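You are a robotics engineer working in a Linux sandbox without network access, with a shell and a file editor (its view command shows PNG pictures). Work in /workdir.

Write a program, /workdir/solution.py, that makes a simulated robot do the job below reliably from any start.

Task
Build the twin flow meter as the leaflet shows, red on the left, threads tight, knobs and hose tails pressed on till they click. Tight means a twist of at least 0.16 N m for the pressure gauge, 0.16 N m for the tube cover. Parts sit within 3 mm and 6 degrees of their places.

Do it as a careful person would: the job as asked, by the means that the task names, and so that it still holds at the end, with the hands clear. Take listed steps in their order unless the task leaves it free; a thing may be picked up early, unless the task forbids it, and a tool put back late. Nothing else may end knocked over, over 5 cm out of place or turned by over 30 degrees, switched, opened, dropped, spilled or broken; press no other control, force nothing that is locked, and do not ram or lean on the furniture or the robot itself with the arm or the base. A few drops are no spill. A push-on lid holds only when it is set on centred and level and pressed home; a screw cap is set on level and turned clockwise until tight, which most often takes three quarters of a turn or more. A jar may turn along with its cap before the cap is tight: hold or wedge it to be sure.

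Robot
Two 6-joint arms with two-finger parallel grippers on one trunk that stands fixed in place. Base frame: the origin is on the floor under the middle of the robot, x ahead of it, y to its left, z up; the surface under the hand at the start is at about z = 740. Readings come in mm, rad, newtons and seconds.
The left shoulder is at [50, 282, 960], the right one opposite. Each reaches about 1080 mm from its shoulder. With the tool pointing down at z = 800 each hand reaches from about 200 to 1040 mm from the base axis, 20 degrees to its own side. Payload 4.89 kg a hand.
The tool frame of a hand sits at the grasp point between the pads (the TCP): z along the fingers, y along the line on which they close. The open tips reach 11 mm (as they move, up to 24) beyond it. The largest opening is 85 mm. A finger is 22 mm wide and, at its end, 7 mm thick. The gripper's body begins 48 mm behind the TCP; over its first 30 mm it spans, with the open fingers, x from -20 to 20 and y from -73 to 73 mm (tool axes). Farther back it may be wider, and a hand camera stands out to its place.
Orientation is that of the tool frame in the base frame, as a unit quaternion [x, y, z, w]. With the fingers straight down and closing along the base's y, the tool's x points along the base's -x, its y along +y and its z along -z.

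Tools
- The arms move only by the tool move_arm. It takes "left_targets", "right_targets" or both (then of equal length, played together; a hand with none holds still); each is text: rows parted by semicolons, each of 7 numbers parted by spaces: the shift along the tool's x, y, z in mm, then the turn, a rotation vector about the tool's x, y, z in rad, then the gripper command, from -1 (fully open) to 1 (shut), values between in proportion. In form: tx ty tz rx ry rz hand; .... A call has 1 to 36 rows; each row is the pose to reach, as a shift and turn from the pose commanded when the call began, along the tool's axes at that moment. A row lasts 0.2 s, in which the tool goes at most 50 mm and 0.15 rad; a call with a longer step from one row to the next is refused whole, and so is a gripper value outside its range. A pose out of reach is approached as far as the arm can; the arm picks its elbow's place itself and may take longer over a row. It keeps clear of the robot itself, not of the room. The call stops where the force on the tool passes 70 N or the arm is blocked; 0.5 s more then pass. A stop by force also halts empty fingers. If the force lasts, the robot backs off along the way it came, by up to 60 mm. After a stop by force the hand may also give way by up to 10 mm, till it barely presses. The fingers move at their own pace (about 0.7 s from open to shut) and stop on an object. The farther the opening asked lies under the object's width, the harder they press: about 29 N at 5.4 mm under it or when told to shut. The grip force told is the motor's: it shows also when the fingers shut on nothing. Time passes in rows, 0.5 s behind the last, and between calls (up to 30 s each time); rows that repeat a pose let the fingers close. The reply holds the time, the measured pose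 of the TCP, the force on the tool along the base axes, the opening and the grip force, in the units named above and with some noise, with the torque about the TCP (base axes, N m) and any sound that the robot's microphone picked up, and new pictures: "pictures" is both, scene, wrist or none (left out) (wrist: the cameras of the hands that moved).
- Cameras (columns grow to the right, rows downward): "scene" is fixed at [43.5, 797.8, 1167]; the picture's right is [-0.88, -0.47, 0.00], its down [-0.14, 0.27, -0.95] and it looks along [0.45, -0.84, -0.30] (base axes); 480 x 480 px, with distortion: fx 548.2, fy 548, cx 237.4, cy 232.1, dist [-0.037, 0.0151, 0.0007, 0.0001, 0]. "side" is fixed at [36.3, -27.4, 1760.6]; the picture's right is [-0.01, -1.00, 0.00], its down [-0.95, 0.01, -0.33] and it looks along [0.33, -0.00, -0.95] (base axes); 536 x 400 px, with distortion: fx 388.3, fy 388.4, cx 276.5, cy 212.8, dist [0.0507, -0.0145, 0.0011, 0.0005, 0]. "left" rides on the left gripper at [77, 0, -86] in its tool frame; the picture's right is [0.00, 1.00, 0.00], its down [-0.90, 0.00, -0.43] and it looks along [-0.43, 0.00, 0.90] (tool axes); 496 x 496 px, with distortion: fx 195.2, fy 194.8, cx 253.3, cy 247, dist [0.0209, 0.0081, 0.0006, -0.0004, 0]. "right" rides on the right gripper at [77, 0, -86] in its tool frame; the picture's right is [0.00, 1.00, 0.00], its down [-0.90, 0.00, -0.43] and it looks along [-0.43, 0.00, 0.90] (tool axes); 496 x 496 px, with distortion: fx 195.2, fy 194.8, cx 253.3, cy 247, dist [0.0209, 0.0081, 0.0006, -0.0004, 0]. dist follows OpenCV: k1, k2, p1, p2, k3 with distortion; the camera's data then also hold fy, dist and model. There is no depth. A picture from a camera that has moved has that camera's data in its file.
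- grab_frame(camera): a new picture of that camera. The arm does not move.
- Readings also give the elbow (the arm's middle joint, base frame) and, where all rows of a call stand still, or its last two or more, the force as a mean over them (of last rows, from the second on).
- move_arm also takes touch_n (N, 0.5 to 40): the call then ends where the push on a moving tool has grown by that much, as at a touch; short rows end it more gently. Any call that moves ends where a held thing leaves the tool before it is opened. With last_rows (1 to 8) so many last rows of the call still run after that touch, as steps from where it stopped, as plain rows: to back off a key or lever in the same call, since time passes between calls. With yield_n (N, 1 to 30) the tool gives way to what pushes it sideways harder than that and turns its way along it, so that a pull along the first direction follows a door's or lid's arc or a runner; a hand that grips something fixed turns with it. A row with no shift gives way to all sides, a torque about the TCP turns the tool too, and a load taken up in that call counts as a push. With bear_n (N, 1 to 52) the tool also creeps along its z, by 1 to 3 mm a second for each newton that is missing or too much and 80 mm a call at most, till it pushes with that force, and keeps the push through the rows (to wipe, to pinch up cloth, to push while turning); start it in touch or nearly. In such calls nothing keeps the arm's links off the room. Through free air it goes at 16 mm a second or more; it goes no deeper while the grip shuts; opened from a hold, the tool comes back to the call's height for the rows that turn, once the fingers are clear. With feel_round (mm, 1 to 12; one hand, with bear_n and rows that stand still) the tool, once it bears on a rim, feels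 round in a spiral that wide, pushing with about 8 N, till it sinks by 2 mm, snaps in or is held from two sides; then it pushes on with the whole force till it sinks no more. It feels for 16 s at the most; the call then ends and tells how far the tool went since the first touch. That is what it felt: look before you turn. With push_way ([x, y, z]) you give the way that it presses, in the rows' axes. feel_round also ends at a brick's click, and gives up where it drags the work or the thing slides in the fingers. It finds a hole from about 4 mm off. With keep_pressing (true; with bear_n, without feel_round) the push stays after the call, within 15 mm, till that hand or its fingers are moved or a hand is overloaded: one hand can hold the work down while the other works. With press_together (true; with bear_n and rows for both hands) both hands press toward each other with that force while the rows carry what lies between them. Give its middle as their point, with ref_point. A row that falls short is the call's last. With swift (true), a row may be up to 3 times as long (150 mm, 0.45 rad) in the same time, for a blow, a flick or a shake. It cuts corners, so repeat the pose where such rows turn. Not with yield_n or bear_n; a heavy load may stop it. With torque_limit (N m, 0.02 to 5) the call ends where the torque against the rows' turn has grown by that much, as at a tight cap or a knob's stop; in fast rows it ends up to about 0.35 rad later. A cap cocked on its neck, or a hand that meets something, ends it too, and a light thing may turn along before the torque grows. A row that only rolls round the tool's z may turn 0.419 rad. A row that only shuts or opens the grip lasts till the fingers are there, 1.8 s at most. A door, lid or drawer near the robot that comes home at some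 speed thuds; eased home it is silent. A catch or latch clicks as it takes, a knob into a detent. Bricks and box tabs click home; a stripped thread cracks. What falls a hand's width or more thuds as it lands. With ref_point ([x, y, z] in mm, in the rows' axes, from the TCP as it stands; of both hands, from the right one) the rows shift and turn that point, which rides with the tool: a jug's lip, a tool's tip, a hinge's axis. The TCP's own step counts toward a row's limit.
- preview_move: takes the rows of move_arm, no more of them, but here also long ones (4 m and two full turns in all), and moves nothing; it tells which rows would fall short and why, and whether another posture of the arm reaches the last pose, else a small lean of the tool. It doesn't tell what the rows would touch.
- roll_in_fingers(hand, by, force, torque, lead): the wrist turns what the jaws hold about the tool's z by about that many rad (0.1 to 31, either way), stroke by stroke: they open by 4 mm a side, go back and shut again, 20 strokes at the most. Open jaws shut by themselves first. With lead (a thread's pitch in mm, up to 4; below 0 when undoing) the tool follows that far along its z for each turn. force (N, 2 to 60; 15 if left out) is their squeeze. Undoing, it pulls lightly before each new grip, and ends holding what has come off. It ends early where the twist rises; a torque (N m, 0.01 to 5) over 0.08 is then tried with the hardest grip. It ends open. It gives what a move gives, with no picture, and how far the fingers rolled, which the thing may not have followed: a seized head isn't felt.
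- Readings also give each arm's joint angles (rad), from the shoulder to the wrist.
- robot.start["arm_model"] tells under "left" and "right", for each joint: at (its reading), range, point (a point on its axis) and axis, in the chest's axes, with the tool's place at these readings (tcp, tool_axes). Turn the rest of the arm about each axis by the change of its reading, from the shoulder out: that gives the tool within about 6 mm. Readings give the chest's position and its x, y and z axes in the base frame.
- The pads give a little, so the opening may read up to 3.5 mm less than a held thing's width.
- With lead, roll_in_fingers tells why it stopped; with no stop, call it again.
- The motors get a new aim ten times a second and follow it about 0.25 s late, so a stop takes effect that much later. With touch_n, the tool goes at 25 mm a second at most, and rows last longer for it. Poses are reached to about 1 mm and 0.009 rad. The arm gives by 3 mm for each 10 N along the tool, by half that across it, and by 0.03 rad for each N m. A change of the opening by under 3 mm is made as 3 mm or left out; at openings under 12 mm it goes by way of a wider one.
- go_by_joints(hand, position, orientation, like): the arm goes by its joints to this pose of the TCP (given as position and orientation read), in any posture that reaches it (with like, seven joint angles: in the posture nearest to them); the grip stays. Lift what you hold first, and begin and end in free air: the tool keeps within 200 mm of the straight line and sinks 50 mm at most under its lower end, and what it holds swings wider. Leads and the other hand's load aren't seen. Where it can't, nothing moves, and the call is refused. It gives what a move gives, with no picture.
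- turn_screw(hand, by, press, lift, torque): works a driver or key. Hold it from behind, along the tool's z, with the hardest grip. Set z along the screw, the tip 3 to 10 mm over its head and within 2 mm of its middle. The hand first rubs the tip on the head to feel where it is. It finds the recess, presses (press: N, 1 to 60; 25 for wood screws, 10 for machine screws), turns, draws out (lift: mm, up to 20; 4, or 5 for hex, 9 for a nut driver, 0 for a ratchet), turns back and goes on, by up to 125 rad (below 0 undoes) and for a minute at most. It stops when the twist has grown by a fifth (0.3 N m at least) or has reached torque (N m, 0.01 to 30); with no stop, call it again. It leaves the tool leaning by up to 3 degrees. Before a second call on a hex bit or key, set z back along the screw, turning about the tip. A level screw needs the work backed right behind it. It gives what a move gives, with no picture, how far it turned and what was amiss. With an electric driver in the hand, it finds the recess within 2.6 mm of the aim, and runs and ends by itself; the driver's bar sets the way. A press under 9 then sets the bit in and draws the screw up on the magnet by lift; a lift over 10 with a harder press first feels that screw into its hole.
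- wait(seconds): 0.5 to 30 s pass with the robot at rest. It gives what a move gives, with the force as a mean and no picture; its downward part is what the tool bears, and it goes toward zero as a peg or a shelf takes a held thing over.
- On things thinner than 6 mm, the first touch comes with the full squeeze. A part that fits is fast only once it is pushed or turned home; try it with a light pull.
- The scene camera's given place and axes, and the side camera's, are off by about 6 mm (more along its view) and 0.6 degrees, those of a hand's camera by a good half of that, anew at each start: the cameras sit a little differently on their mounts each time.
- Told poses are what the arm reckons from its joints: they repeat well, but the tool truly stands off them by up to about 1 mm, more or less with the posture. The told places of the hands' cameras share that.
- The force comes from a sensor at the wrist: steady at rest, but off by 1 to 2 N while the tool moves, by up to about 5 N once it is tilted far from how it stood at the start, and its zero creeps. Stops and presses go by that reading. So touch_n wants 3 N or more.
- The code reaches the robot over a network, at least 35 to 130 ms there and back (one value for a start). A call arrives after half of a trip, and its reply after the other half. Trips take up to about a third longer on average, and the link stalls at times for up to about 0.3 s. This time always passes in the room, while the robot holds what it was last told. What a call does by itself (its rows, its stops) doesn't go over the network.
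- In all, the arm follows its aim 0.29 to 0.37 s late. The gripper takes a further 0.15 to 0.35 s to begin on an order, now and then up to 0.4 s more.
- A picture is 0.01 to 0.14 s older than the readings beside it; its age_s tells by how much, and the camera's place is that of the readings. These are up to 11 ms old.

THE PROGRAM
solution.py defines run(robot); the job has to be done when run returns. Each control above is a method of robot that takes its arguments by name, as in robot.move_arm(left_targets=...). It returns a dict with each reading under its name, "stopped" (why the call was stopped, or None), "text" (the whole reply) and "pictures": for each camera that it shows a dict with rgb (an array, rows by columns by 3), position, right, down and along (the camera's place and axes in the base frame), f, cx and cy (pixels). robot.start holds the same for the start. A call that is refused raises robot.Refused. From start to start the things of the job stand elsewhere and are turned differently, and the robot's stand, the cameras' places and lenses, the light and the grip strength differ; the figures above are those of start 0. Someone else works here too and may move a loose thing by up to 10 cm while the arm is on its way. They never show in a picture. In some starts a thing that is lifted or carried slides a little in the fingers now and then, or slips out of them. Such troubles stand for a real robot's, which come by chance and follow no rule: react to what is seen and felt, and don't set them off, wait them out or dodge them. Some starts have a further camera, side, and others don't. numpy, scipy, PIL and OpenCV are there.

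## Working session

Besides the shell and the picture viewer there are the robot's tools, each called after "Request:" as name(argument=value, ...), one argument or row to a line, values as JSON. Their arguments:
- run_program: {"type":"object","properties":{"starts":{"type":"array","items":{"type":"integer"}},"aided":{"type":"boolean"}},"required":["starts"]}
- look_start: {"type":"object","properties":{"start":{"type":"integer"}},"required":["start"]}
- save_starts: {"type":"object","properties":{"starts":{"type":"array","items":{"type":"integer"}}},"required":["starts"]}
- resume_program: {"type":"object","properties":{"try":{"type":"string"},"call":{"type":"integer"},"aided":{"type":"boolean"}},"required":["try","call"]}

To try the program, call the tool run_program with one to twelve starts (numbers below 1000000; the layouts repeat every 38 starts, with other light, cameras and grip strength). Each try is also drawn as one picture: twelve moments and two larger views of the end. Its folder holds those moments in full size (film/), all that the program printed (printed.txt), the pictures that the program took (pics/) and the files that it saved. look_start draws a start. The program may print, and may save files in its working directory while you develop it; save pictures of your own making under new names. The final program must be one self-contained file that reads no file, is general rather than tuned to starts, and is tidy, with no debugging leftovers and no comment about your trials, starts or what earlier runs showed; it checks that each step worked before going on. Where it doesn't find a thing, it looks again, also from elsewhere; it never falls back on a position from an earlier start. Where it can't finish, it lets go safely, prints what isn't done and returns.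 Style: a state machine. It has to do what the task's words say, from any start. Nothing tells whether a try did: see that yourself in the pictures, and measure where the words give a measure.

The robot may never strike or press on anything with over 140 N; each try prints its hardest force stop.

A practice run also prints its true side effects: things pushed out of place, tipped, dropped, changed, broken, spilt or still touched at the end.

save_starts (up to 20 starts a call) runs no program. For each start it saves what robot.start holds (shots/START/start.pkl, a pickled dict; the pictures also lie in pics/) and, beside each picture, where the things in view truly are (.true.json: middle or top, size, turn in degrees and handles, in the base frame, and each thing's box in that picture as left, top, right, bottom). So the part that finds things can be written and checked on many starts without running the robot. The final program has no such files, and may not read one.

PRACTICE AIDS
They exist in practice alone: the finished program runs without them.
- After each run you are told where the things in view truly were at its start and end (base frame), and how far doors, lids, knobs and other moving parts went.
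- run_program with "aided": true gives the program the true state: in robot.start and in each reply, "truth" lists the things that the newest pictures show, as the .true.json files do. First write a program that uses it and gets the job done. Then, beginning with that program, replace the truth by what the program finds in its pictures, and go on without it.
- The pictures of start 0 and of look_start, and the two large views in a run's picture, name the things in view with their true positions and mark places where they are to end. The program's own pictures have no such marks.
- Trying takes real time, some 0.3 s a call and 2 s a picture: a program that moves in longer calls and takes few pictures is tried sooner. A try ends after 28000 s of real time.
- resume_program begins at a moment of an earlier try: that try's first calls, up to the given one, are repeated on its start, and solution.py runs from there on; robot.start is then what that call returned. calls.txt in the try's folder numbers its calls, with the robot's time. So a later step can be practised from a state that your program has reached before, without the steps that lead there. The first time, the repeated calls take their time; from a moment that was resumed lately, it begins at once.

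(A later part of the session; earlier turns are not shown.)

```bash
cd /workdir && cat src/e_parts.py
```

```text
# --------------------------------------------------------------------------
# Finding the parts
# --------------------------------------------------------------------------

# Clear plastic draws what is behind it toward a grey; in judging that, brightness counts less than colour.
CLEAR_TINT = np.float32([125, 135, 138])
SUBDUED = np.float32(np.eye(3) - 0.6 / 3)


def silhouette(kind, foot, axis, eye):
    """Outline points of one or many poses of a part, their outward normals, and how much of each is seen.

    A point lies on a flank (end 0, flare to either side) or on the rounded rim at the low or high end
    (end -1 or 1), where the spread places it along the rim and a flare turns it into the corner.
    """
    height, radius, rounding, end, spread, flare = kind.template
    along = np.sum((eye - foot) * axis, -1, keepdims=True)
    toward = eye - foot - along * axis
    off_axis = np.maximum(norm(toward), 1)[..., None]
    basis = np.stack([axis, toward / off_axis, np.cross(axis, toward / off_axis)], -2)
    rise = along - height
    reach = np.hypot(rise, off_axis)
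    sideways = spread * abs(rise) / reach + flare
    perspective = (abs(flare) * radius / np.maximum(off_axis, radius))
    normals = unit(np.stack([end * off_axis / reach, perspective - end * rise / reach, sideways], -1))
    points = unit(normals * np.float32([0, 1, 1])) * (radius - rounding)[:, None] + normals * rounding[:, None]
    points[..., 0] += height
    low, high, widest = kind.widest[:3]
    exit_height = height + (np.sqrt(np.maximum(widest ** 2 - points[..., 2] ** 2, 0)) - points[..., 1]) * rise / off_axis
    behind = (radius < widest) & (np.maximum(height, exit_height) > low + 0.5) & (np.minimum(height, exit_height) < high - 0.5)
    behind |= (off_axis < radius) & (end * rise <= 0)
    behind |= (height < kind.sunk) & (axis[..., 2:] > 0.95)
    lengths = np.where(end == 0, off_axis / reach, np.hypot(1, spread * rise / reach) / np.hypot(1, spread))
    return foot[..., None, :] + points @ basis, normals @ basis, ~behind * lengths


def part_outline(part, view):
    points, normals, seen = silhouette(part.kind, part.foot, part.axis, view.place)
    return Outline(points, normals, seen * view.shows(points), part.kind.colours)


def likeness(kind, feet, axes, views, margin):
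    """For many poses: the evidence along their outlines, and its mean from 0 to 1.

    An outline is borne out where the right colour lies just inside of it and another just outside.
    """
    totals, counts = np.zeros((2, len(kind.colours), len(feet)))
    for view in views:
        points, normals, seen = silhouette(kind, np.float32(feet), np.float32(axes), np.float32(view.place))
        step = np.float32(margin * norm(feet[0] - view.place) / view.focal[0])
        inner = view.project(points - normals * np.minimum(step, 0.7 * kind.template[1])[:, None])
        outer = view.project(points + normals * step)
        seen = seen * sample(view.unhidden, outer, cv2.INTER_NEAREST)
        around = sample(view.image, outer)
        change = sample(view.image, inner) - around
        for index, (name, which) in enumerate(kind.colours):
            if name == "clear":
                veil, shift = (CLEAR_TINT - around[:, which]) @ SUBDUED, change[:, which] @ SUBDUED
                along = np.sum(shift * unit(veil), -1)
                stray = norm(shift - np.clip(along, 0, 0.7 * norm(veil))[..., None] * unit(veil))
                fit = np.clip(along / (2 + 0.2 * norm(veil)), 0, 1) / (1 + (stray / 15) ** 2)
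            else:
                inside, outside = (sample(view.colour(name), pixels[:, which]) for pixels in (inner, outer))
                fit = inside * np.minimum(norm(change[:, which]) / 45, 1) * (1 - 0.6 * outside)
            totals[index] += np.sum(fit * seen[:, which], 1)
            counts[index] += seen[:, which].sum(1)
    marker = [name for name, _ in kind.colours].index(kind.pieces[kind.marker].colour)
    quality = np.sqrt(totals.sum(0) / (counts.sum(0) + 3) * totals[marker] / (counts[marker] + 3))
    return (quality - 0.2) * counts.sum(0) ** 0.3, quality


def nearest_views(views, point, count):
    return sorted((view for view in views if view.shows(point)), key=lambda view: norm(view.place - point))[:count]


RESTING_AXES = np.array([UP] * 4 + [heading(degrees) for degrees in range(0, 360, 12)] +
                        [unit(heading(degrees) + 1.4 * UP) for degrees in range(0, 360, 30)])


def search_pose(kind, spot, views, floor, axes=RESTING_AXES):
    """Finds the pose most like the pictures, with the marker piece near a spot and the lowest point on the floor.

    Each axis starts a line of ever finer guesses, and the worse lines are dropped on the way.
    The floor is a range of heights.
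    """
    random = np.random.default_rng(0)
    marker = kind.marker_height
    rims = np.array([(height - marker, piece.radius) for piece in kind.pieces for height in piece[:2]])
    spots = np.resize(spot, axes.shape)
    for lines, scale in ((24, 1), (14, 0.8), (8, 0.6), (5, 0.45), (4, 0.35), (3, 0.25), (2, 0.17), (1, 0.1)):
        count = len(axes)
        jitter = random.normal(0, 1, (2, count, 1 + 200 // (count + 2), 3))
        jitter[:, :, 0] = 0
        spots = (spots[:, None] + 4 * scale * jitter[0]).reshape(-1, 3)
        axes = unit(axes[:, None] + min(scale, 0.4) * 8 / kind.length * jitter[1]).reshape(-1, 3)
        under = np.min(np.column_stack([axes[:, 2], -norm(axes[:, :2])]) @ rims.T, 1)
        spots[:, 2] = np.clip(spots[:, 2] + under, *floor) - under
        evidence, quality = likeness(kind, spots - marker * axes, axes, views, 1.2 + 1.8 * scale)
        unsteady = np.clip(5 * np.minimum(abs(axes[:, 2]), norm(axes[:, :2])) - 1, 0, 1)
        evidence *= 1 - np.where((axes[:, 2] > 0) & (kind.most_lean > 30), 0.03, 0.25) * unsteady
        best = evidence.reshape(count, -1).argmax(1) + np.arange(count) * jitter.shape[2]
        best = best[np.argsort(-evidence[best])[:lines]]
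        spots, axes = spots[best], axes[best]
        if quality.max() < 0.3 - 0.12 * scale:
            break
    return Part(kind, spots[0] - marker * axes[0], axes[0], quality[best[0]])


def fit_part(part, views, shift=(3, 3, 3), tilt=(15, 15), tool=None, reaches=(3, 2, 1.5, 1.5)):
    """Fits a part to edges; it may shift by some mm and tilt by some hundredths of a rad.

    It shifts along the base's axes, and tilts upward and sideways. In a tool it shifts along the axes of that,
    and tilts toward a pad and along the pads.
    """
    axes, ways = (np.eye(3), upright_frame(part.axis)) if tool is None else (tool, frame(part.axis, tool[:, 1]))

    def posed(state):
        axis = unit(part.axis + ways[:, :2] @ state[3:] / 100)
        return Part(part.kind, part.middle + axes @ state[:3] - axis * part.kind.length / 2, axis)

    state, _ = fit_edges(views, lambda state, view: part_outline(posed(state), view), np.zeros(5), (*shift, *tilt), reaches)
    fitted = posed(state)
    fitted.quality = quality_of(fitted, views)
    return fitted


def quality_of(part, views):
    return likeness(part.kind, part.foot[None], part.axis[None], views, 1.4)[1][0]


def bore_sign(knob, views):
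    """Above zero if the knob's foot shows the dark bore, below zero if it shows a plain face."""
    ring = 7.5 * np.array([heading(degrees) for degrees in range(0, 360, 30)]) @ upright_frame(knob.axis).T
    middle = knob.foot + np.vstack([0.25 * ring, np.zeros(3)])
    total = 0
    for view in views:
        facing = unit(knob.foot - view.place) @ knob.axis
        if facing > 0.25 and view.shows(knob.foot):
            inner, outer = (sample(view.image, view.project(points)).max(1) for points in (middle, knob.foot + ring))
            total += (0.8 - np.mean(inner) / np.median(outer)) * (facing * 200 / norm(knob.foot - view.place)) ** 2
    return total


def right_way_up(part, views):
    """Tells a knob's foot from its top, which the outline does not."""
    if part.kind in (RED_KNOB, GREEN_KNOB):
        return max((part, part.flipped()), key=lambda sense: bore_sign(sense, views))
    return part


def slipped_load(hand, view, slides):
    """Where the load sits if the picture leaves no doubt that it has slid or turned between the pads, else None."""
    load, pads = hand.load, UP * (tip_length(hand.width) - 6)
    slips = np.array(list(itertools.product((-6, -3, 0, 3, 6), np.arange(-0.42, 0.43, 0.105), slides)))
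    turns = turn(slips[:, 1:2] * LEFT)
    feet = hand.pose.to_base(pads + turns @ (load.foot - pads) + slips * [1, 0, 1])
    axes = turns @ load.axis @ hand.pose.axes.T
    best = np.argmax(likeness(load.kind, feet, axes, [view], 2)[1] - abs(slips) @ (0.012, 0.25, 0.008))
    slipped = fit_part(Part(load.kind, feet[best], axes[best]), [view], (1.5, 0.4, 0.1 * max(slides) + 0.01), (0.3, 3),
                       hand.pose.axes)
    expected, ends = load.carried_to(hand.pose), np.array([0, load.kind.length])
    apart = norm(np.cross(slipped.at(ends) - expected.at(ends), unit(expected.at(ends) - view.place))).max()
    nearby = fit_part(expected, [view], (0.7, 0.4, 0.3), (0.3, 1), hand.pose.axes)
    return slipped.held_in(hand.pose) if apart > 2 and slipped.quality > nearby.quality + 0.13 else None


def seated_height(step, block, view):
    """How high a view shows the step's part to stand in its seat; None if it is not there."""
    kind = step.kind
    if step.fastening is Fastening.DROP:
        top = block.to_base((step.x, step.y, step.home + kind.length) + lattice((-2, 0, 2), (-2, 0, 2), [0]))
        return step.home if kind is FILTER or sample(view.colour(kind.widest.colour), view.project(top)).mean() > 0.3 else None
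    heights = np.arange(step.home - 3, step.entered + 4, 0.5)
    feet = block.to_base([(step.x, step.y, height) for height in heights])
    qualities = likeness(kind, feet, np.resize(UP, feet.shape), [view], 1.2)[1]
    return heights[qualities.argmax()] if qualities.max() > 0.8 * kind.least_quality else None


class Votes:
    """For a grid of places over the bench, the share of views that show a colour there; near views count most."""

    def __init__(self, views, grid, nearness=4):
        self.views, self.grid = views, np.float32(grid)
        self.pixels = [view.project(self.grid) for view in views]
        weights = [sample(view.unhidden, pixels, cv2.INTER_NEAREST)
                   * (200 / norm(self.grid - np.float32(view.place))) ** nearness
                   for view, pixels in zip(views, self.pixels)]
        self.weights = np.array(weights) / (sum(weights) + 1e-6)

    def share(self, colour):
        return sum(sample(view.colour(colour), pixels) * weight
                   for view, pixels, weight in zip(self.views, self.pixels, self.weights))

    def spots(self, kind, allowed):
        """The places that show as a blob of the colour and size of the kind's marker piece, the clearest first."""
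        piece = kind.pieces[kind.marker]
        size = 0.6 * piece.radius / norm(self.grid[1, 0, 0] - self.grid[0, 0, 0])
        heat = ndimage.gaussian_filter(self.share(piece.colour), (size, size, 1))
        heat = (heat - 0.7 * ndimage.gaussian_filter(heat, (2 * size, 2 * size, 0))) * allowed
        flat = heat.max(2)
        while flat.max() > 0.02:
            row, column = map(int, np.unravel_index(flat.argmax(), flat.shape))
            yield self.grid[row, column, heat[row, column].argmax()]
            cv2.circle(flat, (column, row), round(3 + size), 0, -1)
```

```bash
cd /workdir && cat src/f_bench.py src/g_grasps.py
```

```text
# --------------------------------------------------------------------------
# The bench
# --------------------------------------------------------------------------

# The bench's frame has its origin in the middle of the blue mat's top, with x away from the robot.
TABLE_BOX = ((-160, -900, -60), (330, 900, -MAT_HEIGHT))
MAT_BOXES = [((-125, low, -MAT_HEIGHT), (125, high, 0)) for low, high in ((-205, 205), (230, 700), (-700, -230))]
HOLDERS = {kind: [(x, y, 16, radius) for y in ys] for kind, x, ys, radius in (
    (GAUGE, 85, [0], 9), (TAIL, 20, [143, -143], 8.5), (TUBE, 88, [110, -110], 12.5), (COVER, 80, [175, -175], 13))}
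LEAFLET_FOOT, LEAFLET_NORMAL = np.array([135.5, 0, -MAT_HEIGHT]), unit(np.array([-265.0, 0, 193]))
TALLEST_NEIGHBOUR = 105.0
ROBOT_PLATE = ((-300, -600, 0), (155, 600, 830))


def find_mat(views, block):
    """The bench's frame, from the blue mat as the nearest views show it."""
    grid = np.float32(block.place + lattice(np.arange(-250, 350), np.arange(-400, 400), [-BLOCK_HEIGHT])[:, :, 0])
    blue = np.uint8(Votes(views, grid, nearness=8).share("blue mat") > 0.6)
    contours, _ = cv2.findContours(cv2.morphologyEx(blue, cv2.MORPH_OPEN, np.ones((9, 9))),
                                   cv2.RETR_EXTERNAL, cv2.CHAIN_APPROX_SIMPLE)
    for (column, row), size, degrees in map(cv2.minAreaRect, contours):
        if norm(np.sort(size) - (249, 409)) < 15:
            return Pose(grid[0, 0] + (row, column, 0), turn(-UP * math.radians((degrees + 45) % 90 - 45)))
    raise Trouble("the blue mat is not to be seen")


class Bench:
    """What stands where: block, mats, holders, the neighbours' things, and the loose and the mounted parts."""

    def __init__(self, block, mat):
        self.block, self.mat = block, mat
        self.loose, self.mounted = [], []
        self.cells = mat.to_base(lattice(np.arange(-123, 124, 3), np.arange(-468, 469, 3), [0])[:, :, 0])
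        self.clutter = np.zeros(self.cells.shape[:2], np.float32)

    def parts(self):
        return self.loose + [part.carried_to(self.block) for part in self.mounted]

    def transit_floor(self):
        """The height above which hands and loads pass over everything."""
        return 20 + max([self.mat.place[2] + TALLEST_NEIGHBOUR] + [part.extent()[1] for part in self.parts()])

    def support(self, points):
        """The height of the table, mat or block under each point."""
        heights = self.mat.place[2] - MAT_HEIGHT
        for pose, boxes in ((self.mat, MAT_BOXES), (self.block, BLOCK_BOXES[:1])):
            local = pose.to_local(points)[..., :2]
            for low, high in boxes:
                heights = np.where(np.all((local > low[:2]) & (local < high[:2]), -1), pose.place[2] + high[2], heights)
        return heights

    def floor_range(self, spot, kind):
        """The heights between which the lowest point of a part at this spot can lie."""
        offsets = np.linspace(-1, 1, 7) * (kind.length / 2 + 3)
        heights = self.support(spot + lattice(offsets, offsets, [0]))
        heights = heights[heights <= max(spot[2], heights.min())]
        return heights.min() - 1, heights.max() + 5

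    def solids(self, near, reach=190):
        """Distance functions of all that comes within reach of a point."""
        def in_frame(pose, distance, *shape):
            return lambda points: distance(pose.to_local(points), *shape)

        solids = [partial(box_distance, low=ROBOT_PLATE[0], high=ROBOT_PLATE[1])]
        solids += [in_frame(self.mat, lambda local: (local - LEAFLET_FOOT) @ LEAFLET_NORMAL)]
        for pose, boxes, posts in ((self.mat, [TABLE_BOX] + MAT_BOXES, sum(HOLDERS.values(), [])),
                                   (self.block, BLOCK_BOXES, FITTINGS)):
            solids += [in_frame(pose, box_distance, *box) for box in boxes]
            solids += [in_frame(pose, cylinder_distance, np.array([x, y, 0]), UP, height, radius)
                       for x, y, height, radius in posts]
        solids += [part.distance for part in self.parts()]
        return [solid for solid in solids if solid(near) < reach]

    def intrusion(self, points):
        """How deep the points dip, all told, into what seems to stand on the neighbouring mats."""
        local = self.mat.to_local(points)
        heights = sample(self.clutter, ((local - self.mat.to_local(self.cells[0, 0])) / 3)[..., 1::-1])
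        return np.sum(np.clip(heights - local[..., 2], 0, 15) * (heights > 0))

    def bare_pixels(self, view):
        """Where a view shows the smooth, plain colour of a neighbouring mat."""
        image = np.log(cv2.GaussianBlur(view.image, (0, 0), 1.0) + 15)
        tint = image - image.mean(2, keepdims=True)
        cells = self.cells[::3, ::3]
        pixels = view.project(cells[view.shows(cells)])
        plain = np.zeros(image.shape[:2], bool)
        for name in MATS if len(pixels) else ():
            examples = sample(tint, pixels)[sample(view.colour(name), pixels) > 0.3]
            if len(examples) > 10:
                plain |= norm(tint - np.median(examples, 0)) < 0.13
        smooth = norm(cv2.morphologyEx(image, cv2.MORPH_GRADIENT, np.ones((3, 3)))) < 0.14
        return np.float32(plain & smooth & (view.image.max(2) > 45))

    def map_clutter(self, views):
        """Estimates heights on the neighbouring mats: a place is free if bare mat is seen through it."""
        beside = abs(self.mat.to_local(self.cells)[..., 1]) > 233
        levels = np.arange(2, TALLEST_NEIGHBOUR, 4)
        grid = np.float32(self.cells[beside][:, None] + np.outer(levels, UP))
        free, weight, count = np.zeros((3, *grid.shape[:2]))
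        for view in views:
            eye, pixels = np.float32(view.place), view.project(grid)
            behind = self.mat.to_local(eye + (grid - eye) * (eye[2] - self.mat.place[2]) / (eye - grid)[..., 2:])
            on_mat = (abs(behind[..., 0]) < 122) & (abs(abs(behind[..., 1]) - 217.5) > 16)
            seen = on_mat * sample(view.unhidden, pixels, cv2.INTER_NEAREST) / norm(grid - eye) ** 2
            free += seen * sample(self.bare_pixels(view), pixels)
            weight += seen
            count += seen > 0
        gain = np.cumsum((0.45 * np.exp(-levels / 60) - free / (weight + 1e-12)) * np.minimum(count / 3, 1) - 0.03, 1)
        heights = np.zeros_like(self.clutter)
        heights[beside] = (levels[gain.argmax(1)] + 2) * (gain.max(1) > 0.3)
        for part in self.loose:
            heights[np.min([part.distance(self.cells + UP * level) for level in (0, 10, 20)], 0) < 9] = 0
        heights = cv2.morphologyEx(heights, cv2.MORPH_CLOSE, np.ones((5, 5)))
        self.clutter = cv2.GaussianBlur(cv2.dilate(heights, np.ones((5, 5))), (0, 0), 1.0)

    def settled(self, part, views):
        """A part that all but stands or lies on something flat is taken to do just that, if the pictures allow."""
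        kind, level = part.kind, self.support(part.at(np.linspace(0.2, 0.8, 3) * part.kind.length))
        if part.lean < 17:
            axis = UP
        elif abs(part.lean - 90) < 17 and np.ptp(level) == 0:
            axis = unit(part.axis * [1, 1, 0])
        else:
            return part
        flat = Part(kind, part.middle - axis * kind.length / 2, axis)
        floors = self.floor_range(part.middle, kind)
        drops = np.array([floors[0] + 1, floors[1] - 5]) + self.holder_lift(flat) - flat.extent()[0]
        flat.foot = flat.foot + UP * drops[abs(drops).argmin()]
        flat = fit_part(flat, views, (3, 3, 0.05), (0.05, 0.05 if flat.lean < 45 else 15))
        close = norm(flat.middle - part.middle) < 3.5 and degrees_between(flat.axis, part.axis) < 2 + 260 / kind.length
        return flat if close or flat.quality > part.quality - 0.1 else part

    def in_holder(self, part):
        place = self.mat.to_local(part.foot)[:2]
        return part.lean < 8 and any(math.dist(place, holder[:2]) < 6 for holder in HOLDERS.get(part.kind, ()))

    def holder_lift(self, part):
        return {GAUGE: 4, TAIL: 2}.get(part.kind, 0) * self.in_holder(part)

    def taken(self, point):
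        """Whether the point lies in the block, over its coloured patches, or in a part that is known."""
        return (block_distance(self.block, point) < 2 or any(part.distance(point) < 1 for part in self.parts())
                or box_distance(self.block.to_local(point), (-46, -26, 0), (-12, 26, 30)) < 0)

    def credit(self, part):
        """By how much a sighting passes; parts are often in their holders, seldom far off or on the block."""
        x, y, _ = self.mat.to_local(part.middle)
        if not -165 < x < 126 or self.taken(part.middle):
            return -1
        on_block = part.extent()[0] > self.block.place[2] - 25
        return (part.quality - part.kind.least_quality
                + 0.15 * self.in_holder(part) - 0.3 * on_block - 0.0012 * max(abs(y) - 215, 0))

    def convincing(self, sightings):
        """The sightings that pass, the best first, and none twice."""
        kept = []
        for part in sorted(sightings, key=self.credit, reverse=True):
            if self.credit(part) > 0 and all(other.distance(part.at(part.kind.marker_height)) > 1
                                             and other.distance(part.middle) > 1 for other in kept):
                kept.append(part)
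        return kept

    def find_parts(self, views, wanted):
        """Looks for a part of each wanted kind, the large ones first; it looks on while one is in doubt."""
        grid = self.mat.to_base(lattice(np.arange(-168, 130, 3), np.arange(-399, 400, 3), np.arange(-7, 54, 3)))
        votes, rise = Votes(views, grid), grid[..., 2] - self.support(grid)
        self.loose = []
        for kind in sorted(dict.fromkeys(wanted), key=lambda kind: -kind.radius):
            in_holders = [self.mat.to_base((x, y, kind.marker_height + 1)) for x, y, _, _ in HOLDERS.get(kind, ())]
            blobs = votes.spots(kind, (rise > 1) & (rise < kind.marker_height + kind.radius + 15))
            count, sightings = wanted.count(kind), []
            for index, spot in enumerate(itertools.chain(in_holders, itertools.islice(blobs, 150))):
                if index > 14 and sum(self.credit(part) > 0.17 for part in sightings) >= count:
                    break
                near = nearest_views(views, spot, 6)
                if len(near) > 1 and not self.taken(spot):
                    part = search_pose(kind, spot, near, self.floor_range(spot, kind))
                    if part.quality > 0.8 * kind.least_quality:
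                        sightings = self.convincing(sightings + [fit_part(part, near)])
            self.loose += [self.refined(part, nearest_views(views, part.middle, 6), views)
                           for part in sightings[:count]]

    def refined(self, part, views, seen_in):
        part = right_way_up(self.settled(part, views), views)
        part.seen_in = seen_in
        return part

    def look_closer(self, part, fresh):
        """Puts a better fit in place of a loose part, from fresh views of one hand and its earlier ones."""
        kind = part.kind
        views = fresh + nearest_views([view for view in part.seen_in if view.hand is fresh[0].hand], part.middle, 3)
        rival = search_pose(kind, part.at(kind.marker_height), views, self.floor_range(part.middle, kind))
        own, rival = (self.refined(fit_part(guess, views), views, part.seen_in) for guess in (part, rival))
        best = rival if rival.quality > own.quality + 0.06 else own
        if quality_of(best, fresh) < 0.8 * kind.least_quality:
            raise Lost(f"the {kind.name} is not where it was")
        self.loose[self.loose.index(part)] = best
        return best


# --------------------------------------------------------------------------
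# Choosing grasps and placements
# --------------------------------------------------------------------------

MOST_TILT = 47.0
OTHER_ARM_POSTS = np.array([[60.0, 420.0], [50.0, 282.0]])


class Purpose(Enum):
    SEAT = auto()
    PASS_ON = auto()
    MOVE = auto()


class Grasp(NamedTuple):
    cost: float
    pose: Pose
    width: float         # of the part between the pads
    gap: float           # opening on the way in
    standoff: float      # length of the straight way in
    purpose: Purpose
    part: Part = None


def variants(cost, tips, axes, width, standoff, purpose):
    """One way to hold a part, with the camera to either side and with a wide or a narrow opening."""
    place = tips - axes[:, 2] * tip_length(width)
    return [Grasp(cost + extra + 5 * (purpose is Purpose.PASS_ON and side > 0), Pose(place, axes * [side, side, 1]),
                  width, width + play, standoff, purpose)
            for side in (1, -1) for play, extra in ((10, 0), (6, 4))]


def side_depths(kind):
    """How far the tips may go past the axis of a lying part, each with its cost."""
    deepest = min(kind.radius - 2, kind.radius / 2 + 0.6)
    return [(deepest, 0), (0.65 * deepest, 6)]


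def flank_grasps(kind, pitch):
    """Ways to hold a part by its flanks, in its own frame, with the tool at so many degrees to its axis."""
    z = -turn(LEFT * math.radians(pitch)) @ UP
    axes = np.column_stack([np.cross(LEFT, z), LEFT, z])
    balance = kind.marker_height if kind is TAIL else kind.length / 2
    ways = []
    if pitch <= kind.most_lean:
        middle = (kind.end_grip + kind.length) / 2
        ways += [(0.4 * pitch + 1.5 * less + abs(aside),
                  UP * middle + z * (middle - kind.end_grip - less) + axes[:, 0] * aside, Purpose.SEAT)
                 for less in (0, 1.5, 3) for aside in ((0, 4, -4) if kind.radius < 15 else (0,))]
    if pitch == 90:
        ways += [(15 + 2 * rank + extra, UP * height + z * depth, Purpose.PASS_ON)
                 for rank, height in enumerate(kind.side_grips) for depth, extra in side_depths(kind)]
    if pitch >= 40:
        corner = PAD_HALF_WIDTH * np.sign(90 - pitch) * axes[:, 0]
        ways += [(45 + extra, UP * (balance + shift) - AHEAD * depth - corner, Purpose.MOVE)
                 for shift in np.arange(-4, 4.5) * (1 + kind.length / 20) for depth, extra in side_depths(kind)]
    heights, surface = np.arange(0.5, kind.length), Part(kind, np.zeros(3), UP).points()
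    for cost, tips, purpose in ways:
        x, _, beyond = Pose(tips, axes).to_local(np.outer(heights, UP)).T
        radii = kind.radii(heights) * (abs(x) < PAD_HALF_WIDTH) * (beyond < 0)
        touched = heights[radii > max(radii.max() - 2, 0)]
        if len(touched) >= 5:
            if purpose is Purpose.MOVE:
                cost += 0.5 * abs(touched.mean() - balance) + max(10 - len(touched), 0)
            standoff = 22 + min(max((tips - surface) @ z), 2 * kind.radius)
            yield from variants(cost, tips, axes, 2 * radii.max(), standoff, purpose)


def end_grasps(kind, skew, tilt):
    """Ways to hold a short part by its two ends, in its own frame; a tilted pad fits into a narrow gap."""
    axes = turn(AHEAD * skew) @ turn(UP * tilt) @ frame(-AHEAD, LEFT)
    corner = PAD_HALF_WIDTH * np.sign(tilt) * axes[:, 0]
    depth = kind.radius - 2.5 if tilt else side_depths(kind)[0][0]
    for aside in (0, 2, -2) if kind.length < 60 else ():
        tips = UP * kind.length / 2 - AHEAD * depth + LEFT * aside + corner
        ends = Pose(tips, axes).to_local(np.outer([0, kind.length], UP))
        if abs(ends[:, 0]).max() < PAD_HALF_WIDTH - 1 and ends[:, 2].max() < -1:
            yield from variants(60 + 2 * abs(aside) + 20 * abs(skew), tips, axes,
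                                kind.length + 5 * abs(skew), 22 + 2 * kind.radius, Purpose.MOVE)


@cache
def local_grasps(kind):
    """All ways to hold a part in its own frame, in groups of one direction of approach."""
    groups = [flank_grasps(kind, pitch) for pitch in (0, 10, 20, 30, 40, 50, 60, 75, 90, 105, 120, 135)]
    groups += [end_grasps(kind, skew, tilt) for skew in (0, 0.15, -0.15) for tilt in (0, 0.6, -0.6)]
    return [group for group in map(list, groups) if group]


def grasps(part):
    """All ways to hold a part with the tool not too far from upright, in the base frame."""
    senses = [part, part.flipped()] if part.kind.symmetric else [part]
    for sense, degrees in itertools.product(senses, range(0, 360, 15)):
        own = Pose(sense.foot, upright_frame(sense.axis) @ turn(UP * math.radians(degrees)))
        for group in local_grasps(part.kind):
            tilt = degrees_between(own.axes @ group[0].pose.axes[:, 2], -UP)
            for grasp in group if tilt <= MOST_TILT else ():
                yield grasp._replace(cost=grasp.cost + 0.15 * tilt + 0.002 * tilt ** 2, part=sense,
                                     pose=Pose(own.to_base(grasp.pose.place), own.axes @ grasp.pose.axes))


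def cheapest_first(costs, surcharge):
    """Yields indices and totals in the order of cost plus surcharge, working out as few surcharges as it can."""
    queue = [(cost, index, False) for index, cost in enumerate(costs) if cost < math.inf]
    heapq.heapify(queue)
    while queue:
        cost, index, final = heapq.heappop(queue)
        if final:
            yield index, cost
        elif (extra := surcharge(index)) < math.inf:
            heapq.heappush(queue, (cost + extra, index, True))


def crowding(solids, points):
    """For sets of points, a cost that grows as they near the solids, and has no bound where they would touch."""
    gaps = np.maximum([solid(points).min(-1) for solid in solids], 0)
    return np.where(gaps.min(0) > 0.5, np.sum(40 * np.exp(-gaps / 1.2) + 6 * np.exp(-gaps / 6), 0), math.inf)


def arm_strain(hand, pose):
    """A cost for turning to a pose and for nearing the arm's limits; without bound beyond them."""
    outliers = np.vstack([pose.to_base([(90, 0, -100), (0, 0, -100)]), hand.wrist_points(pose)])
    room = norm((outliers * -hand.mirror * [-1, 1, -1])[:, None, :2] - OTHER_ARM_POSTS).min()
    if room < 105 or not hand.reaches(pose):
        return math.inf
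    roll = hand.roll(pose)
    return abs(roll - hand.roll(hand.pose)) + 8 * max(abs(roll) - 2.3, 0) + 0.3 * max(140 - room, 0)


def ranked_grasps(bench, hand, part):
    """Yields the grasps of a part that are free for a hand, the best first, with their full costs."""
    options, solids = list(grasps(part)), bench.solids(part.middle)
    tips = np.array([grasp.pose.to_base(tip_points(round(grasp.gap))) for grasp in options])
    at_tips = crowding(bench.solids(part.middle, 40 + part.kind.length / 2), tips)

    def surcharge(index):
        grasp = options[index]
        strain = max(arm_strain(hand, grasp.pose.backed(distance)) for distance in (0, grasp.standoff))
        if strain == math.inf:
            return strain
        points = grasp.pose.to_base(hand_points(round(grasp.gap)))
        sweep = np.vstack([points - grasp.pose.axes[:, 2] * distance for distance in (0, 12, grasp.standoff)])
        return strain + max(crowding(solids, sweep) - at_tips[index], 0) + 3 * math.sqrt(bench.intrusion(points))

    for index, cost in cheapest_first([grasp.cost for grasp in options] + at_tips, surcharge):
        yield options[index]._replace(cost=cost)


def placement(load, foot, axes):
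    """The tool's pose that brings its load to a foot and to axes; their x is toward where the tool then points."""
    toward = UP if abs(load.axis[2]) < 0.9 else AHEAD
    tool = axes @ frame(load.axis, toward).T
    return Pose(foot - tool @ load.foot, tool)


def ranked_placements(bench, hand, targets):
    """Yields the tool's poses for targets of cost, foot and axes that are free for a hand, the best first."""
    def surcharge(index):
        pose = placement(hand.load, *targets[index][1:])
        strain = arm_strain(hand, pose)
        if strain == math.inf:
            return strain
        return strain + crowding(bench.solids(pose.place), pose.to_base(hand_points(round(hand.width + 8))) + 3 * UP)

    for index, _ in cheapest_first([cost for cost, _, _ in targets], surcharge):
        yield placement(hand.load, *targets[index][1:])


def free_spots(bench, kind, upright):
    """Targets for putting a part down on the blue mat; those with the most room around them cost least."""
    places = bench.mat.to_base(lattice(np.arange(-100, 101, 10), np.arange(-185, 186, 10), [0]).reshape(-1, 3))
    solids = [solid for solid in bench.solids(bench.mat.place, 400) if solid(places + UP * 3).max() > 25]
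    targets = []
    for degrees in range(0, 360, 30):
        axes = frame(UP, heading(degrees)) if upright else frame(heading(degrees), -UP)
        feet = places if upright else places + UP * kind.radius - axes[:, 2] * kind.length / 2
        spine = feet[:, None] + np.outer(np.linspace(3, kind.length - 3, 5), axes[:, 2])
        room = np.min([solid(spine).min(1) for solid in solids], axis=0) - kind.radius
        margin = (np.array([125, 205]) - abs(bench.mat.to_local(spine)[..., :2])).min((1, 2))
        costs = 1.5 * np.maximum(35 - room, 0) + 1.5 * np.maximum(35 - margin, 0)
        targets += [(cost, foot, axes) for cost, foot in zip(costs[room > 5], feet[room > 5])]
    return targets
```

```bash
cd /workdir && cat src/h_job.py
```

```text
# --------------------------------------------------------------------------
# The job
# --------------------------------------------------------------------------

TABLE_HEIGHT = 740.0
OVERVIEWS = [(430, 0, 1050), (560, 0, 1050), (430, 150, 1000), (430, -150, 1000)]
SURVEYS = [((45, 195), (180, 60, -60, -180)), ((15, 105, 180), (130, 20, -90, -200)), ((70, 160), (220, 110, 0, -140))]
MOST_TROUBLES = 10       # for one step
SLIDES = (0, 3, 6, 9)    # by which a load may have come out of the fingers
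TOUCH = 4.0
PRESSES = (26.0, 36.0)
TIGHT = 0.25             # N m
THREAD_LEAD = 0.21       # mm for each rad


class State(Enum):
    FIND_BLOCK = auto()
    SURVEY = auto()
    CALIBRATE = auto()
    MAP = auto()
    CHOOSE = auto()
    INSPECT = auto()
    PICK = auto()
    HAND_OVER = auto()
    SET_DOWN = auto()
    SEAT = auto()
    PRESS = auto()
    SCREW = auto()
    RELEASE = auto()
    CHECK = auto()
    REGRASP = auto()
    RECOVER = auto()
    GIVE_UP = auto()
    FINISH = auto()
    DONE = auto()


AFTER_PICK = {Purpose.SEAT: State.SEAT, Purpose.PASS_ON: State.HAND_OVER, Purpose.MOVE: State.SET_DOWN}
AFTER_SEAT = {Fastening.PRESS: State.PRESS, Fastening.SCREW: State.SCREW,
              Fastening.STAND: State.RELEASE, Fastening.DROP: State.RELEASE}


@dataclass
class Progress:
    """How the present step stands."""
    troubles: int = 0
    misses: int = 0          # of the seat, with the present grasp
    shunned: tuple = ()      # hands and orientations that failed
    entered: bool = False
    fastened: bool = False
    clicks: int = 0


class Job:
    """The state machine. Each state is the method of its name, which gives the next state or raises Trouble."""

    def __init__(self, robot):
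        self.arms = Arms(robot)
        self.steps = list(STEPS)
        self.progress = Progress()
        self.bench = self.middle = self.hand = self.part = self.grasp = None
        self.views, self.surveys, self.lost = [], 0, True

    @property
    def step(self):
        return self.steps[0]

    def run(self):
        state = State.FIND_BLOCK
        while state is not State.DONE:
            try:
                state = getattr(self, state.name.lower())()
            except Trouble as trouble:
                print(f"{state.name.lower()}: {trouble}")
                self.progress.troubles += 1
                self.lost |= isinstance(trouble, Lost)
                if state in (State.GIVE_UP, State.FINISH):
                    state = State.FINISH if state is State.GIVE_UP else State.DONE
                else:
                    state = State.RECOVER if self.progress.troubles <= MOST_TROUBLES else State.GIVE_UP
        print("Not done: " + ", ".join(map(str, self.steps)) if self.steps else "The flow meter is built.")

    # ---- getting about

    def floor(self):
        return self.bench.transit_floor() if self.bench else TABLE_HEIGHT + MAT_HEIGHT + TALLEST_NEIGHBOUR + 20

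    def send(self, goals, gap=None):
        self.arms.travel({hand: self.arms.route(hand, goal, self.floor(), gap) for hand, goal in goals.items()})

    def look_with_both(self, place):
        hands = sorted(self.arms.hands, key=lambda hand: hand.pose.place[1] * hand.side)
        self.send({hand: Pose(place + 150 * hand.side * LEFT, downward()) for hand in hands}, FULLY_OPEN)
        return [self.arms.look(hand) for hand in hands]

    def parks(self, idle, place):
        """Where an idle hand may wait while the other one works at a place: out to the side, or far ahead."""
        aside = np.array([self.middle[0] + 130, 600 * idle.side, 1000])
        ahead = np.array([min(self.middle[0] + 290, 620), 246 * idle.side, 1074])
        near_base = norm((place * idle.mirror - ARM_BASE)[:2]) < 340
        return [aside] * (not near_base) + [ahead] * bool(near_base or norm((place - ahead)[:2]) > 280)

    def make_way(self, hand, place):
        idle = self.arms.other(hand)
        parks = self.parks(idle, place)
        if all(norm(park - idle.pose.place) > 20 for park in parks):
            if all(norm(park - parks[0]) > 0 for park in self.parks(idle, hand.pose.place)):
                between = np.array([self.middle[0], 60 * hand.side, max(hand.pose.place[2], self.floor() + 40)])
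                self.send({hand: hand.rolled(between, hand.pose.axes[:, 2], hand.roll(hand.pose))})
            self.send({idle: Pose(parks[0], downward())})

    def bring(self, goal, gap=None):
        """Brings the working hand to a pose: straight if that is close by, else over the top of everything."""
        hand = self.hand
        if norm(goal.place - hand.pose.place) < 15 and angle_between(goal.axes, hand.pose.axes) < 0.3:
            self.arms.glide(hand, goal, gap)
        else:
            self.make_way(hand, goal.place)
            self.send({hand: goal}, gap)

    def reachable(self, hand, *poses):
        """Whether the robot says that the hand can get to the first pose and on to the others."""
        path = self.arms.route(hand, poses[0], self.floor()) + [(pose, hand.gap) for pose in poses[1:]]
        return not self.arms.falls_short(hand, path)

    def rise(self, hand, distance=25):
        self.arms.glide(hand, hand.pose.shifted(UP * distance), step=12)

    # ---- getting to know the bench

    def find_block(self):
        height = self.bench.block.place[2] if self.bench else TABLE_HEIGHT + MAT_HEIGHT + BLOCK_HEIGHT
        for place in OVERVIEWS:
            self.views = self.look_with_both(np.array(place, float))
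            fit = max((search_block(view, height) for view in self.views), key=lambda fit: fit.quality)
            if fit.quality > 0.55:
                if self.bench:
                    self.bench.block = block_pose(np.array([*fit.state[:2], height, fit.state[3]]))
                else:
                    self.middle = np.array([*fit.state[:2], height])
                return State.SURVEY
        raise Trouble("the block is not to be seen")

    def survey(self):
        xs, ys = SURVEYS[self.surveys % len(SURVEYS)]
        self.surveys += 1
        for row, x in enumerate(xs):
            for y in ys[::(-1) ** row]:
                place = self.middle + (x, y, 160)
                if all(hand.reaches(Pose(place + 150 * hand.side * LEFT, downward())) for hand in self.arms.hands):
                    self.views += self.look_with_both(place)
        return State.MAP if self.bench else State.CALIBRATE

    def calibrate(self):
        """Each hand looks at the block from two sides and touches its top, which fixes its camera's place."""
        states = []
        for hand in self.arms.hands:
            self.hand, pair = hand, []
            for degrees in (180 - 150 * hand.side, 180):
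                self.bring(Pose(self.middle + (-10, 0, 105), downward(degrees)))
                pair.append(self.arms.look(hand))
            self.views += pair
            views = [view for view in self.views if view.hand is hand]
            fit = calibrate(hand, views, guess_mount(hand, pair, self.middle[2]), 10)
            if fit.quality < 0.7:
                raise Trouble("the views of the block disagree")
            above = Pose(block_pose(fit.state).to_base((*FLAT_SPOT, tip_length(0) + 18)), downward())
            self.arms.glide(hand, above, gap=0, step=20)
            if not self.arms.glide(hand, above.shifted(-UP * 34), step=4, touch_n=TOUCH):
                raise Trouble("the block's top was not felt")
            fit.state[2] = hand.pose.place[2] - tip_length(0)
            self.rise(hand)
            states.append(calibrate(hand, views, fit.state, 0.01).state)
        if norm(states[0] - states[1]) > 4.5:
            raise Trouble("the hands disagree on the block's place")
        block = block_pose(np.mean(states, axis=0))
        self.bench = Bench(block, find_mat(self.views, block))
        self.middle = self.bench.mat.to_base((-40, 0, BLOCK_HEIGHT))
        return State.MAP

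    def map(self):
        self.bench.find_parts(self.views, [step.kind for step in self.steps])
        self.bench.map_clutter(self.views)
        self.lost = False
        return State.CHOOSE

    def locate_block(self, view):
        """Brings the block's pose up to date from a close view."""
        start = block_state(self.bench.block)
        fit = fit_edges([view], block_outline, start, (3, 3, 0.01, 2), (5, 3, 2, 1.5))
        if fit.quality < 0.5:
            raise Lost("the block is not where it was")
        self.bench.block = block_pose(fit.state)

    # ---- fetching a part

    def free_grasps(self, hand, part):
        for grasp in itertools.islice(ranked_grasps(self.bench, hand, part), 400):
            if not any(hand is other and angle_between(grasp.pose.axes, axes) < 0.2
                       for other, axes in self.progress.shunned):
                yield grasp

    def shun(self, hand, grasp):
        self.progress.shunned += ((hand, grasp.pose.axes),)

    def plan(self, hand, part):
        """The best grasp that the arm can get to, if there is one."""
        for grasp in itertools.islice(self.free_grasps(hand, part), 15):
            self.make_way(hand, grasp.pose.place)
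            if self.reachable(hand, grasp.pose.backed(grasp.standoff), grasp.pose):
                return grasp
            self.shun(hand, grasp)
        return None

    def choose(self):
        """Settles on the part, the hand and the grasp for the next step."""
        if not self.steps:
            return State.FINISH
        offers = []
        for part, hand in itertools.product(self.bench.loose, self.arms.hands):
            if part.kind is self.step.kind and (grasp := next(self.free_grasps(hand, part), None)):
                across = max(-part.middle[1] * hand.side, 0)
                offers.append((grasp.cost + 0.03 * across + 2 * (hand is not self.hand), part, hand))
        for _, part, hand in sorted(offers, key=lambda offer: offer[0]):
            if grasp := self.plan(hand, part):
                self.part, self.hand, self.grasp = part, hand, grasp
                return State.INSPECT
        self.progress.shunned = ()
        raise Lost(f"found no {self.step.kind.name} that can be taken")

    def inspect(self):
        """Looks at the part from both sides and from just above the grasp."""
        hand, grasp, fresh = self.hand, self.grasp, []
        axes = frame(-UP, grasp.pose.axes[:, 0])
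        above = np.array([*self.part.middle[:2], self.floor() + 25])
        solids = self.bench.solids(above)
        lookouts = [Pose(above + axes @ offset, axes) for offset in
                    ((-25, 70, 0), (-25, -70, 0), (-80, 0, 0), (30, 40, 0), (30, -40, 0), (-30, 0, 0))]
        for pose in lookouts:
            if (len(fresh) < 2 and arm_strain(hand, pose) < math.inf
                    and crowding(solids, pose.to_base(hand_points(round(grasp.gap)))) < 3 and self.reachable(hand, pose)):
                self.send({hand: pose}, grasp.gap)
                fresh.append(self.arms.look(hand))
        if fresh and quality_of(fit_part(self.part, fresh), fresh) < 0.7 * self.part.kind.least_quality:
            raise Lost(f"the {self.part.kind.name} is not where it was")
        self.send({hand: grasp.pose.backed(grasp.standoff)}, grasp.gap)
        self.part = self.bench.look_closer(self.part, fresh + [self.arms.look(hand)])
        self.grasp = self.plan(hand, self.part)
        return State.PICK if self.grasp else State.CHOOSE

    def close_on(self, part, width):
        """Shuts the fingers, and makes sure that they hold something of that width."""
        hand = self.hand
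        self.arms.grip(hand, 0)
        if not -4 < hand.width - width < 3:
            self.arms.grip(hand, width + 10)
            raise Lost(f"the fingers did not shut on the {part.kind.name}")
        load = part.held_in(hand.pose)
        if abs(load.axis[1]) < 0.7:
            axis = unit(load.axis * [1, 0, 1])
            load = Part(part.kind, load.middle * [1, 0, 1] - axis * part.kind.length / 2, axis)
        hand.load = load
        self.progress.misses = 0

    def holds(self, hand):
        return hand.load is not None and hand.width > 3

    def pick(self):
        hand, grasp = self.hand, self.grasp
        self.bring(grasp.pose.backed(grasp.standoff), grasp.gap)
        self.shun(hand, grasp)
        self.arms.glide(hand, grasp.pose, step=5, touch_n=TOUCH)
        if norm(hand.pose.place - grasp.pose.place) > 2.5:
            raise Trouble("the fingers met something on the way in")
        self.close_on(grasp.part, grasp.width)
        self.bench.loose.remove(self.part)
        self.rise(hand, 30)
        if not self.holds(hand):
            raise Lost(f"the {self.part.kind.name} slipped away")
        self.progress.shunned = ()
        return AFTER_PICK[grasp.purpose]

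    def hand_over(self):
        """Holds the part out with its top toward the other hand, which takes it from that end."""
        giver, taker = self.hand, self.arms.other(self.hand)
        down, toward = unit(-giver.side * LEFT - UP), unit(-giver.side * LEFT + UP)
        meeting = np.array([np.clip(self.middle[0] + 60, 420, 500), 0, self.floor() + 60])

        def offering():
            return Pose(meeting, frame(toward, down) @ frame(giver.load.axis, UP).T)

        self.send({giver: offering()})
        if slipped := slipped_load(giver, self.arms.look(giver), SLIDES):
            giver.load = slipped
            self.arms.glide(giver, offering())
        part, kind = giver.load.carried_to(giver.pose), giver.load.kind
        for tips in np.arange(kind.end_grip, kind.length - 5, 0.5):
            width = 2 * kind.radii(np.arange(tips, kind.length)).max()
            pose = Pose(part.at(tips + tip_length(width)), frame(-part.axis, -AHEAD))
            points = np.vstack([pose.to_base(hand_points(round(gap))) for gap in (width, width + 10)])
            if hand_distance(giver.pose, giver.width, points).min() > 2:
                break
        else:
            return State.SET_DOWN
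        self.send({taker: pose.backed(90)}, width + 10)
        self.arms.glide(taker, pose.backed(kind.length - tips + 6), step=25)
        if self.arms.glide(taker, pose, step=4, touch_n=TOUCH):
            if norm(taker.pose.place - pose.place) > 3.5:
                raise Trouble("the hands met on the way in")
            self.arms.glide(taker, taker.pose.backed(1))
        self.hand = taker
        self.close_on(part, width)
        self.arms.grip(giver, giver.width + 12)
        giver.load = None
        self.grasp = self.grasp._replace(purpose=Purpose.SEAT)
        self.arms.glide(giver, giver.pose.backed(70), step=20)
        return State.SEAT

    def hover(self, targets, clearance):
        """Brings the load to some way above the best target that the arm can get to."""
        hand = self.hand
        for pose in itertools.islice(ranked_placements(self.bench, hand, targets), 15):
            self.make_way(hand, pose.place)
            if self.reachable(hand, pose.shifted(UP * clearance), pose):
                self.bring(pose.shifted(UP * clearance))
                if not self.holds(hand):
                    raise Lost(f"the {hand.load.kind.name} slipped away")
                return pose
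        raise Trouble(f"found no way to put the {hand.load.kind.name} down")

    def set_down(self):
        """Puts the load on a free spot of the mat, from where it can be taken in a better way."""
        hand = self.hand
        pose = self.hover(free_spots(self.bench, hand.load.kind, upright=self.grasp.purpose is Purpose.SEAT), 15)
        self.arms.glide(hand, pose.shifted(-UP * 5), step=3, touch_n=TOUCH)
        self.bench.loose.append(hand.load.carried_to(hand.pose))
        self.let_go(hand)
        return State.CHOOSE

    def let_go(self, hand):
        self.arms.grip(hand, hand.width + 12)
        hand.load = None
        self.rise(hand, 35)

    # ---- mounting a part

    def hover_over(self, x, y, lowest, height):
        foot = self.bench.block.to_base((x, y, lowest))
        self.hover([(0, foot, frame(UP, heading(degrees))) for degrees in range(0, 360, 15)], height - lowest)

    def foot_height(self):
        return self.bench.block.to_local(self.hand.pose.to_base(self.hand.load.foot))[2]

    def move_foot(self, point, **options):
        """Stands the load upright with its foot at a point of the block's frame."""
        hand = self.hand
        axes = turn(np.cross(hand.pose.axes @ hand.load.axis, UP)) @ hand.pose.axes
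        return self.arms.glide(hand, Pose(self.bench.block.to_base(point) - axes @ hand.load.foot, axes), **options)

    def sight(self, slides):
        """One picture tells where both the block and the load are; tells whether the load has slipped."""
        view = self.arms.look(self.hand)
        self.locate_block(view)
        slipped = slipped_load(self.hand, view, slides)
        self.hand.load = slipped or self.hand.load
        return slipped is not None

    def sound(self):
        """Stands the load on the block's top for a moment, which tells how far it sticks out."""
        hand = self.hand
        self.hover_over(*FLAT_SPOT, 0, 15)
        if not self.move_foot((*FLAT_SPOT, -12), step=3, touch_n=TOUCH):
            raise Trouble("the block's top was not felt")
        hand.load.foot = hand.load.foot - self.foot_height() * hand.pose.axes[2]

    def seat(self):
        """Lowers the load into its seat, feeling round for the way in if it lands on the rim."""
        hand, step, progress = self.hand, self.step, self.progress
        if progress.misses:
            self.sound()
        self.hover_over(step.x, step.y, step.entered, step.approach)
        progress.misses += 1
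        if self.sight(SLIDES if progress.misses == 1 else (0,)) and progress.misses == 1:
            return State.SEAT
        progress.clicks = self.arms.clicks
        if step.approach > step.rim + 20:
            self.move_foot((step.x, step.y, step.approach - 5))
            self.move_foot((step.x, step.y, step.rim + 10), step=5, touch_n=TOUCH)
            self.sight((0,))
        aim = np.array([step.x, step.y, 0]) + 1.3 * (progress.misses > 2) * heading(140 * progress.misses)
        self.move_foot(aim + UP * (step.rim + 5))
        dropped = step.fastening is Fastening.DROP
        self.move_foot(aim + UP * (step.entered - 3 * (not dropped)), step=2.5, touch_n=TOUCH)
        halfway = (step.rim + step.entered) / 2
        if halfway < self.foot_height() < step.rim + 3 and step.rim < 50:
            self.arms.play({hand: [(hand.pose, 0)] * 2}, bear_n=8, feel_round=4, push_way=list(-hand.pose.axes[2]))
        if not self.holds(hand):
            raise Lost(f"the {step} slipped away")
        if self.foot_height() > halfway:
            raise Trouble(f"the {step} did not go in")
        progress.entered = True
        if step.fastening is Fastening.SCREW and degrees_between(hand.pose.axes[:, 2], -UP) > 3:
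            return State.RELEASE
        progress.fastened = step.fastening in (Fastening.STAND, Fastening.DROP)
        return AFTER_SEAT[step.fastening]

    def press(self):
        for force in PRESSES:
            if self.arms.clicks == self.progress.clicks:
                self.arms.glide(self.hand, self.hand.pose.shifted(-UP * 28), step=2, touch_n=force)
        self.progress.fastened = self.arms.clicks > self.progress.clicks
        return State.RELEASE

    def over_seat(self, height, roll):
        """The pose that holds the step's part from its top when its foot is at that height."""
        kind = self.step.kind
        width = 2 * kind.radii(np.arange(kind.end_grip, kind.length)).max()
        place = self.bench.block.to_base((self.step.x, self.step.y, height + kind.end_grip + tip_length(width)))
        return self.hand.rolled(place, -UP, roll * self.hand.side), width

    def screw(self):
        """Turns the part in stroke by stroke, and then in small steps till it is tight."""
        hand, step, turned = self.hand, self.step, 0
        while turned < 40:
            height = max(step.entered - THREAD_LEAD * turned, step.home)
            pose, width = self.over_seat(height, ROLL_LIMIT - 0.05)
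            if hand.gap == 0:
                self.arms.grip(hand, width + 9)
                self.arms.travel({hand: [(between, hand.gap) for between in hand.line(hand.pose, pose, 50, 0.42)]})
            rest = hand.torque[2]
            self.close_on(step.part(height).carried_to(self.bench.block), width)
            store = hand.turn_in_store()
            if self.arms.twist(hand, store, THREAD_LEAD, torque_limit=0.1):
                while hand.torque[2] - rest < TIGHT and hand.turn_in_store() > 0.1:
                    self.arms.twist(hand, 0.05 if hand.torque[2] - rest > 0.15 else 0.1)
            turned += store - hand.turn_in_store()
            if hand.torque[2] - rest >= TIGHT:
                self.progress.fastened = True
                return State.RELEASE
        raise Trouble(f"the {step} does not get tight")

    def release(self):
        self.let_go(self.hand)
        return State.CHECK

    def look_at_seat(self, roll):
        """A view from aslant, or from straight above if the part is dropped into a bore."""
        hand, step = self.hand, self.step
        seat = self.bench.block.to_base((step.x, step.y, max(step.entered + step.kind.length, 62) + 40))
        pose = hand.rolled(seat, -UP, roll)
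        if step.fastening is Fastening.DROP:
            pose = pose.shifted(-CAMERA_OFFSET * pose.axes[:, 0])
        self.arms.travel({hand: [(between, FULLY_OPEN) for between in hand.line(hand.pose, pose, 50, 0.38) + [pose]]})
        view = self.arms.look(hand)
        self.locate_block(view)
        return view

    def check(self):
        """Looks whether the part is in its seat, from a second side if need be, and whether it is home."""
        step, progress = self.step, self.progress
        first = np.clip(self.hand.roll(self.hand.pose), -2, 2)
        for roll in (first, first - math.copysign(1.8, first)):
            view = self.look_at_seat(roll)
            if (height := seated_height(step, self.bench.block, view)) is not None:
                break
        else:
            progress.entered = progress.fastened = False
            raise Lost(f"the {step} is not in its seat")
        if step.fastening is Fastening.PRESS and height < (step.home + step.entered) / 2:
            progress.fastened = True
        if not progress.fastened:
            progress.troubles += 1
            return State.REGRASP if progress.troubles <= MOST_TROUBLES else State.GIVE_UP
        self.bench.mounted.append(step.part(step.home))
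        self.steps.pop(0)
        self.progress = Progress()
        return State.FIND_BLOCK if self.lost and self.steps else State.CHOOSE

    def regrasp(self):
        """Takes a part that stands in its seat anew, straight from above."""
        hand, step = self.hand, self.step
        pose, width = self.over_seat(step.entered, ROLL_LIMIT - 0.05 if step.fastening is Fastening.SCREW else 0)
        self.bring(pose.backed(step.kind.length - step.kind.end_grip + 12), width + 12)
        if self.arms.glide(hand, pose, step=5, touch_n=TOUCH):
            raise Trouble("the fingers met something on the way in")
        if step.fastening is Fastening.PRESS:
            self.close_on(step.part(step.entered).carried_to(self.bench.block), width)
        return AFTER_SEAT[step.fastening]

    # ---- trouble, and the end

    def recover(self):
        """Gets both hands clear, and goes on from what they hold and from what is known of the part."""
        progress = self.progress
        for hand in self.arms.hands:
            if hand.gap == 0 and (progress.entered or not self.holds(hand)):
                self.arms.grip(hand, hand.width + 12)
                hand.load = None
        for hand in self.arms.hands:
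            if not hand.load and hand.pose.place[2] < self.floor() + 100:
                self.arms.glide(hand, hand.pose.backed(45), step=15)
        if self.bench is None:
            return State.FIND_BLOCK
        if progress.entered:
            return State.CHECK
        for hand in self.arms.hands:
            if hand.load:
                self.hand = hand
                return State.SEAT if self.grasp.purpose is Purpose.SEAT and progress.misses < 5 else State.SET_DOWN
        return State.FIND_BLOCK if self.lost else State.CHOOSE

    def give_up(self):
        for hand in self.arms.hands:
            if self.holds(hand):
                self.hand = hand
                if self.progress.entered:
                    self.let_go(hand)
                else:
                    self.set_down()
        return State.FINISH

    def finish(self):
        """Takes both hands away."""
        for hand in self.arms.hands if self.middle is not None else ():
            self.send({hand: Pose(np.array([self.middle[0] + 130, 450 * hand.side, 1020]), downward())})
        return State.DONE


def run(robot):
    Job(robot).run()
```

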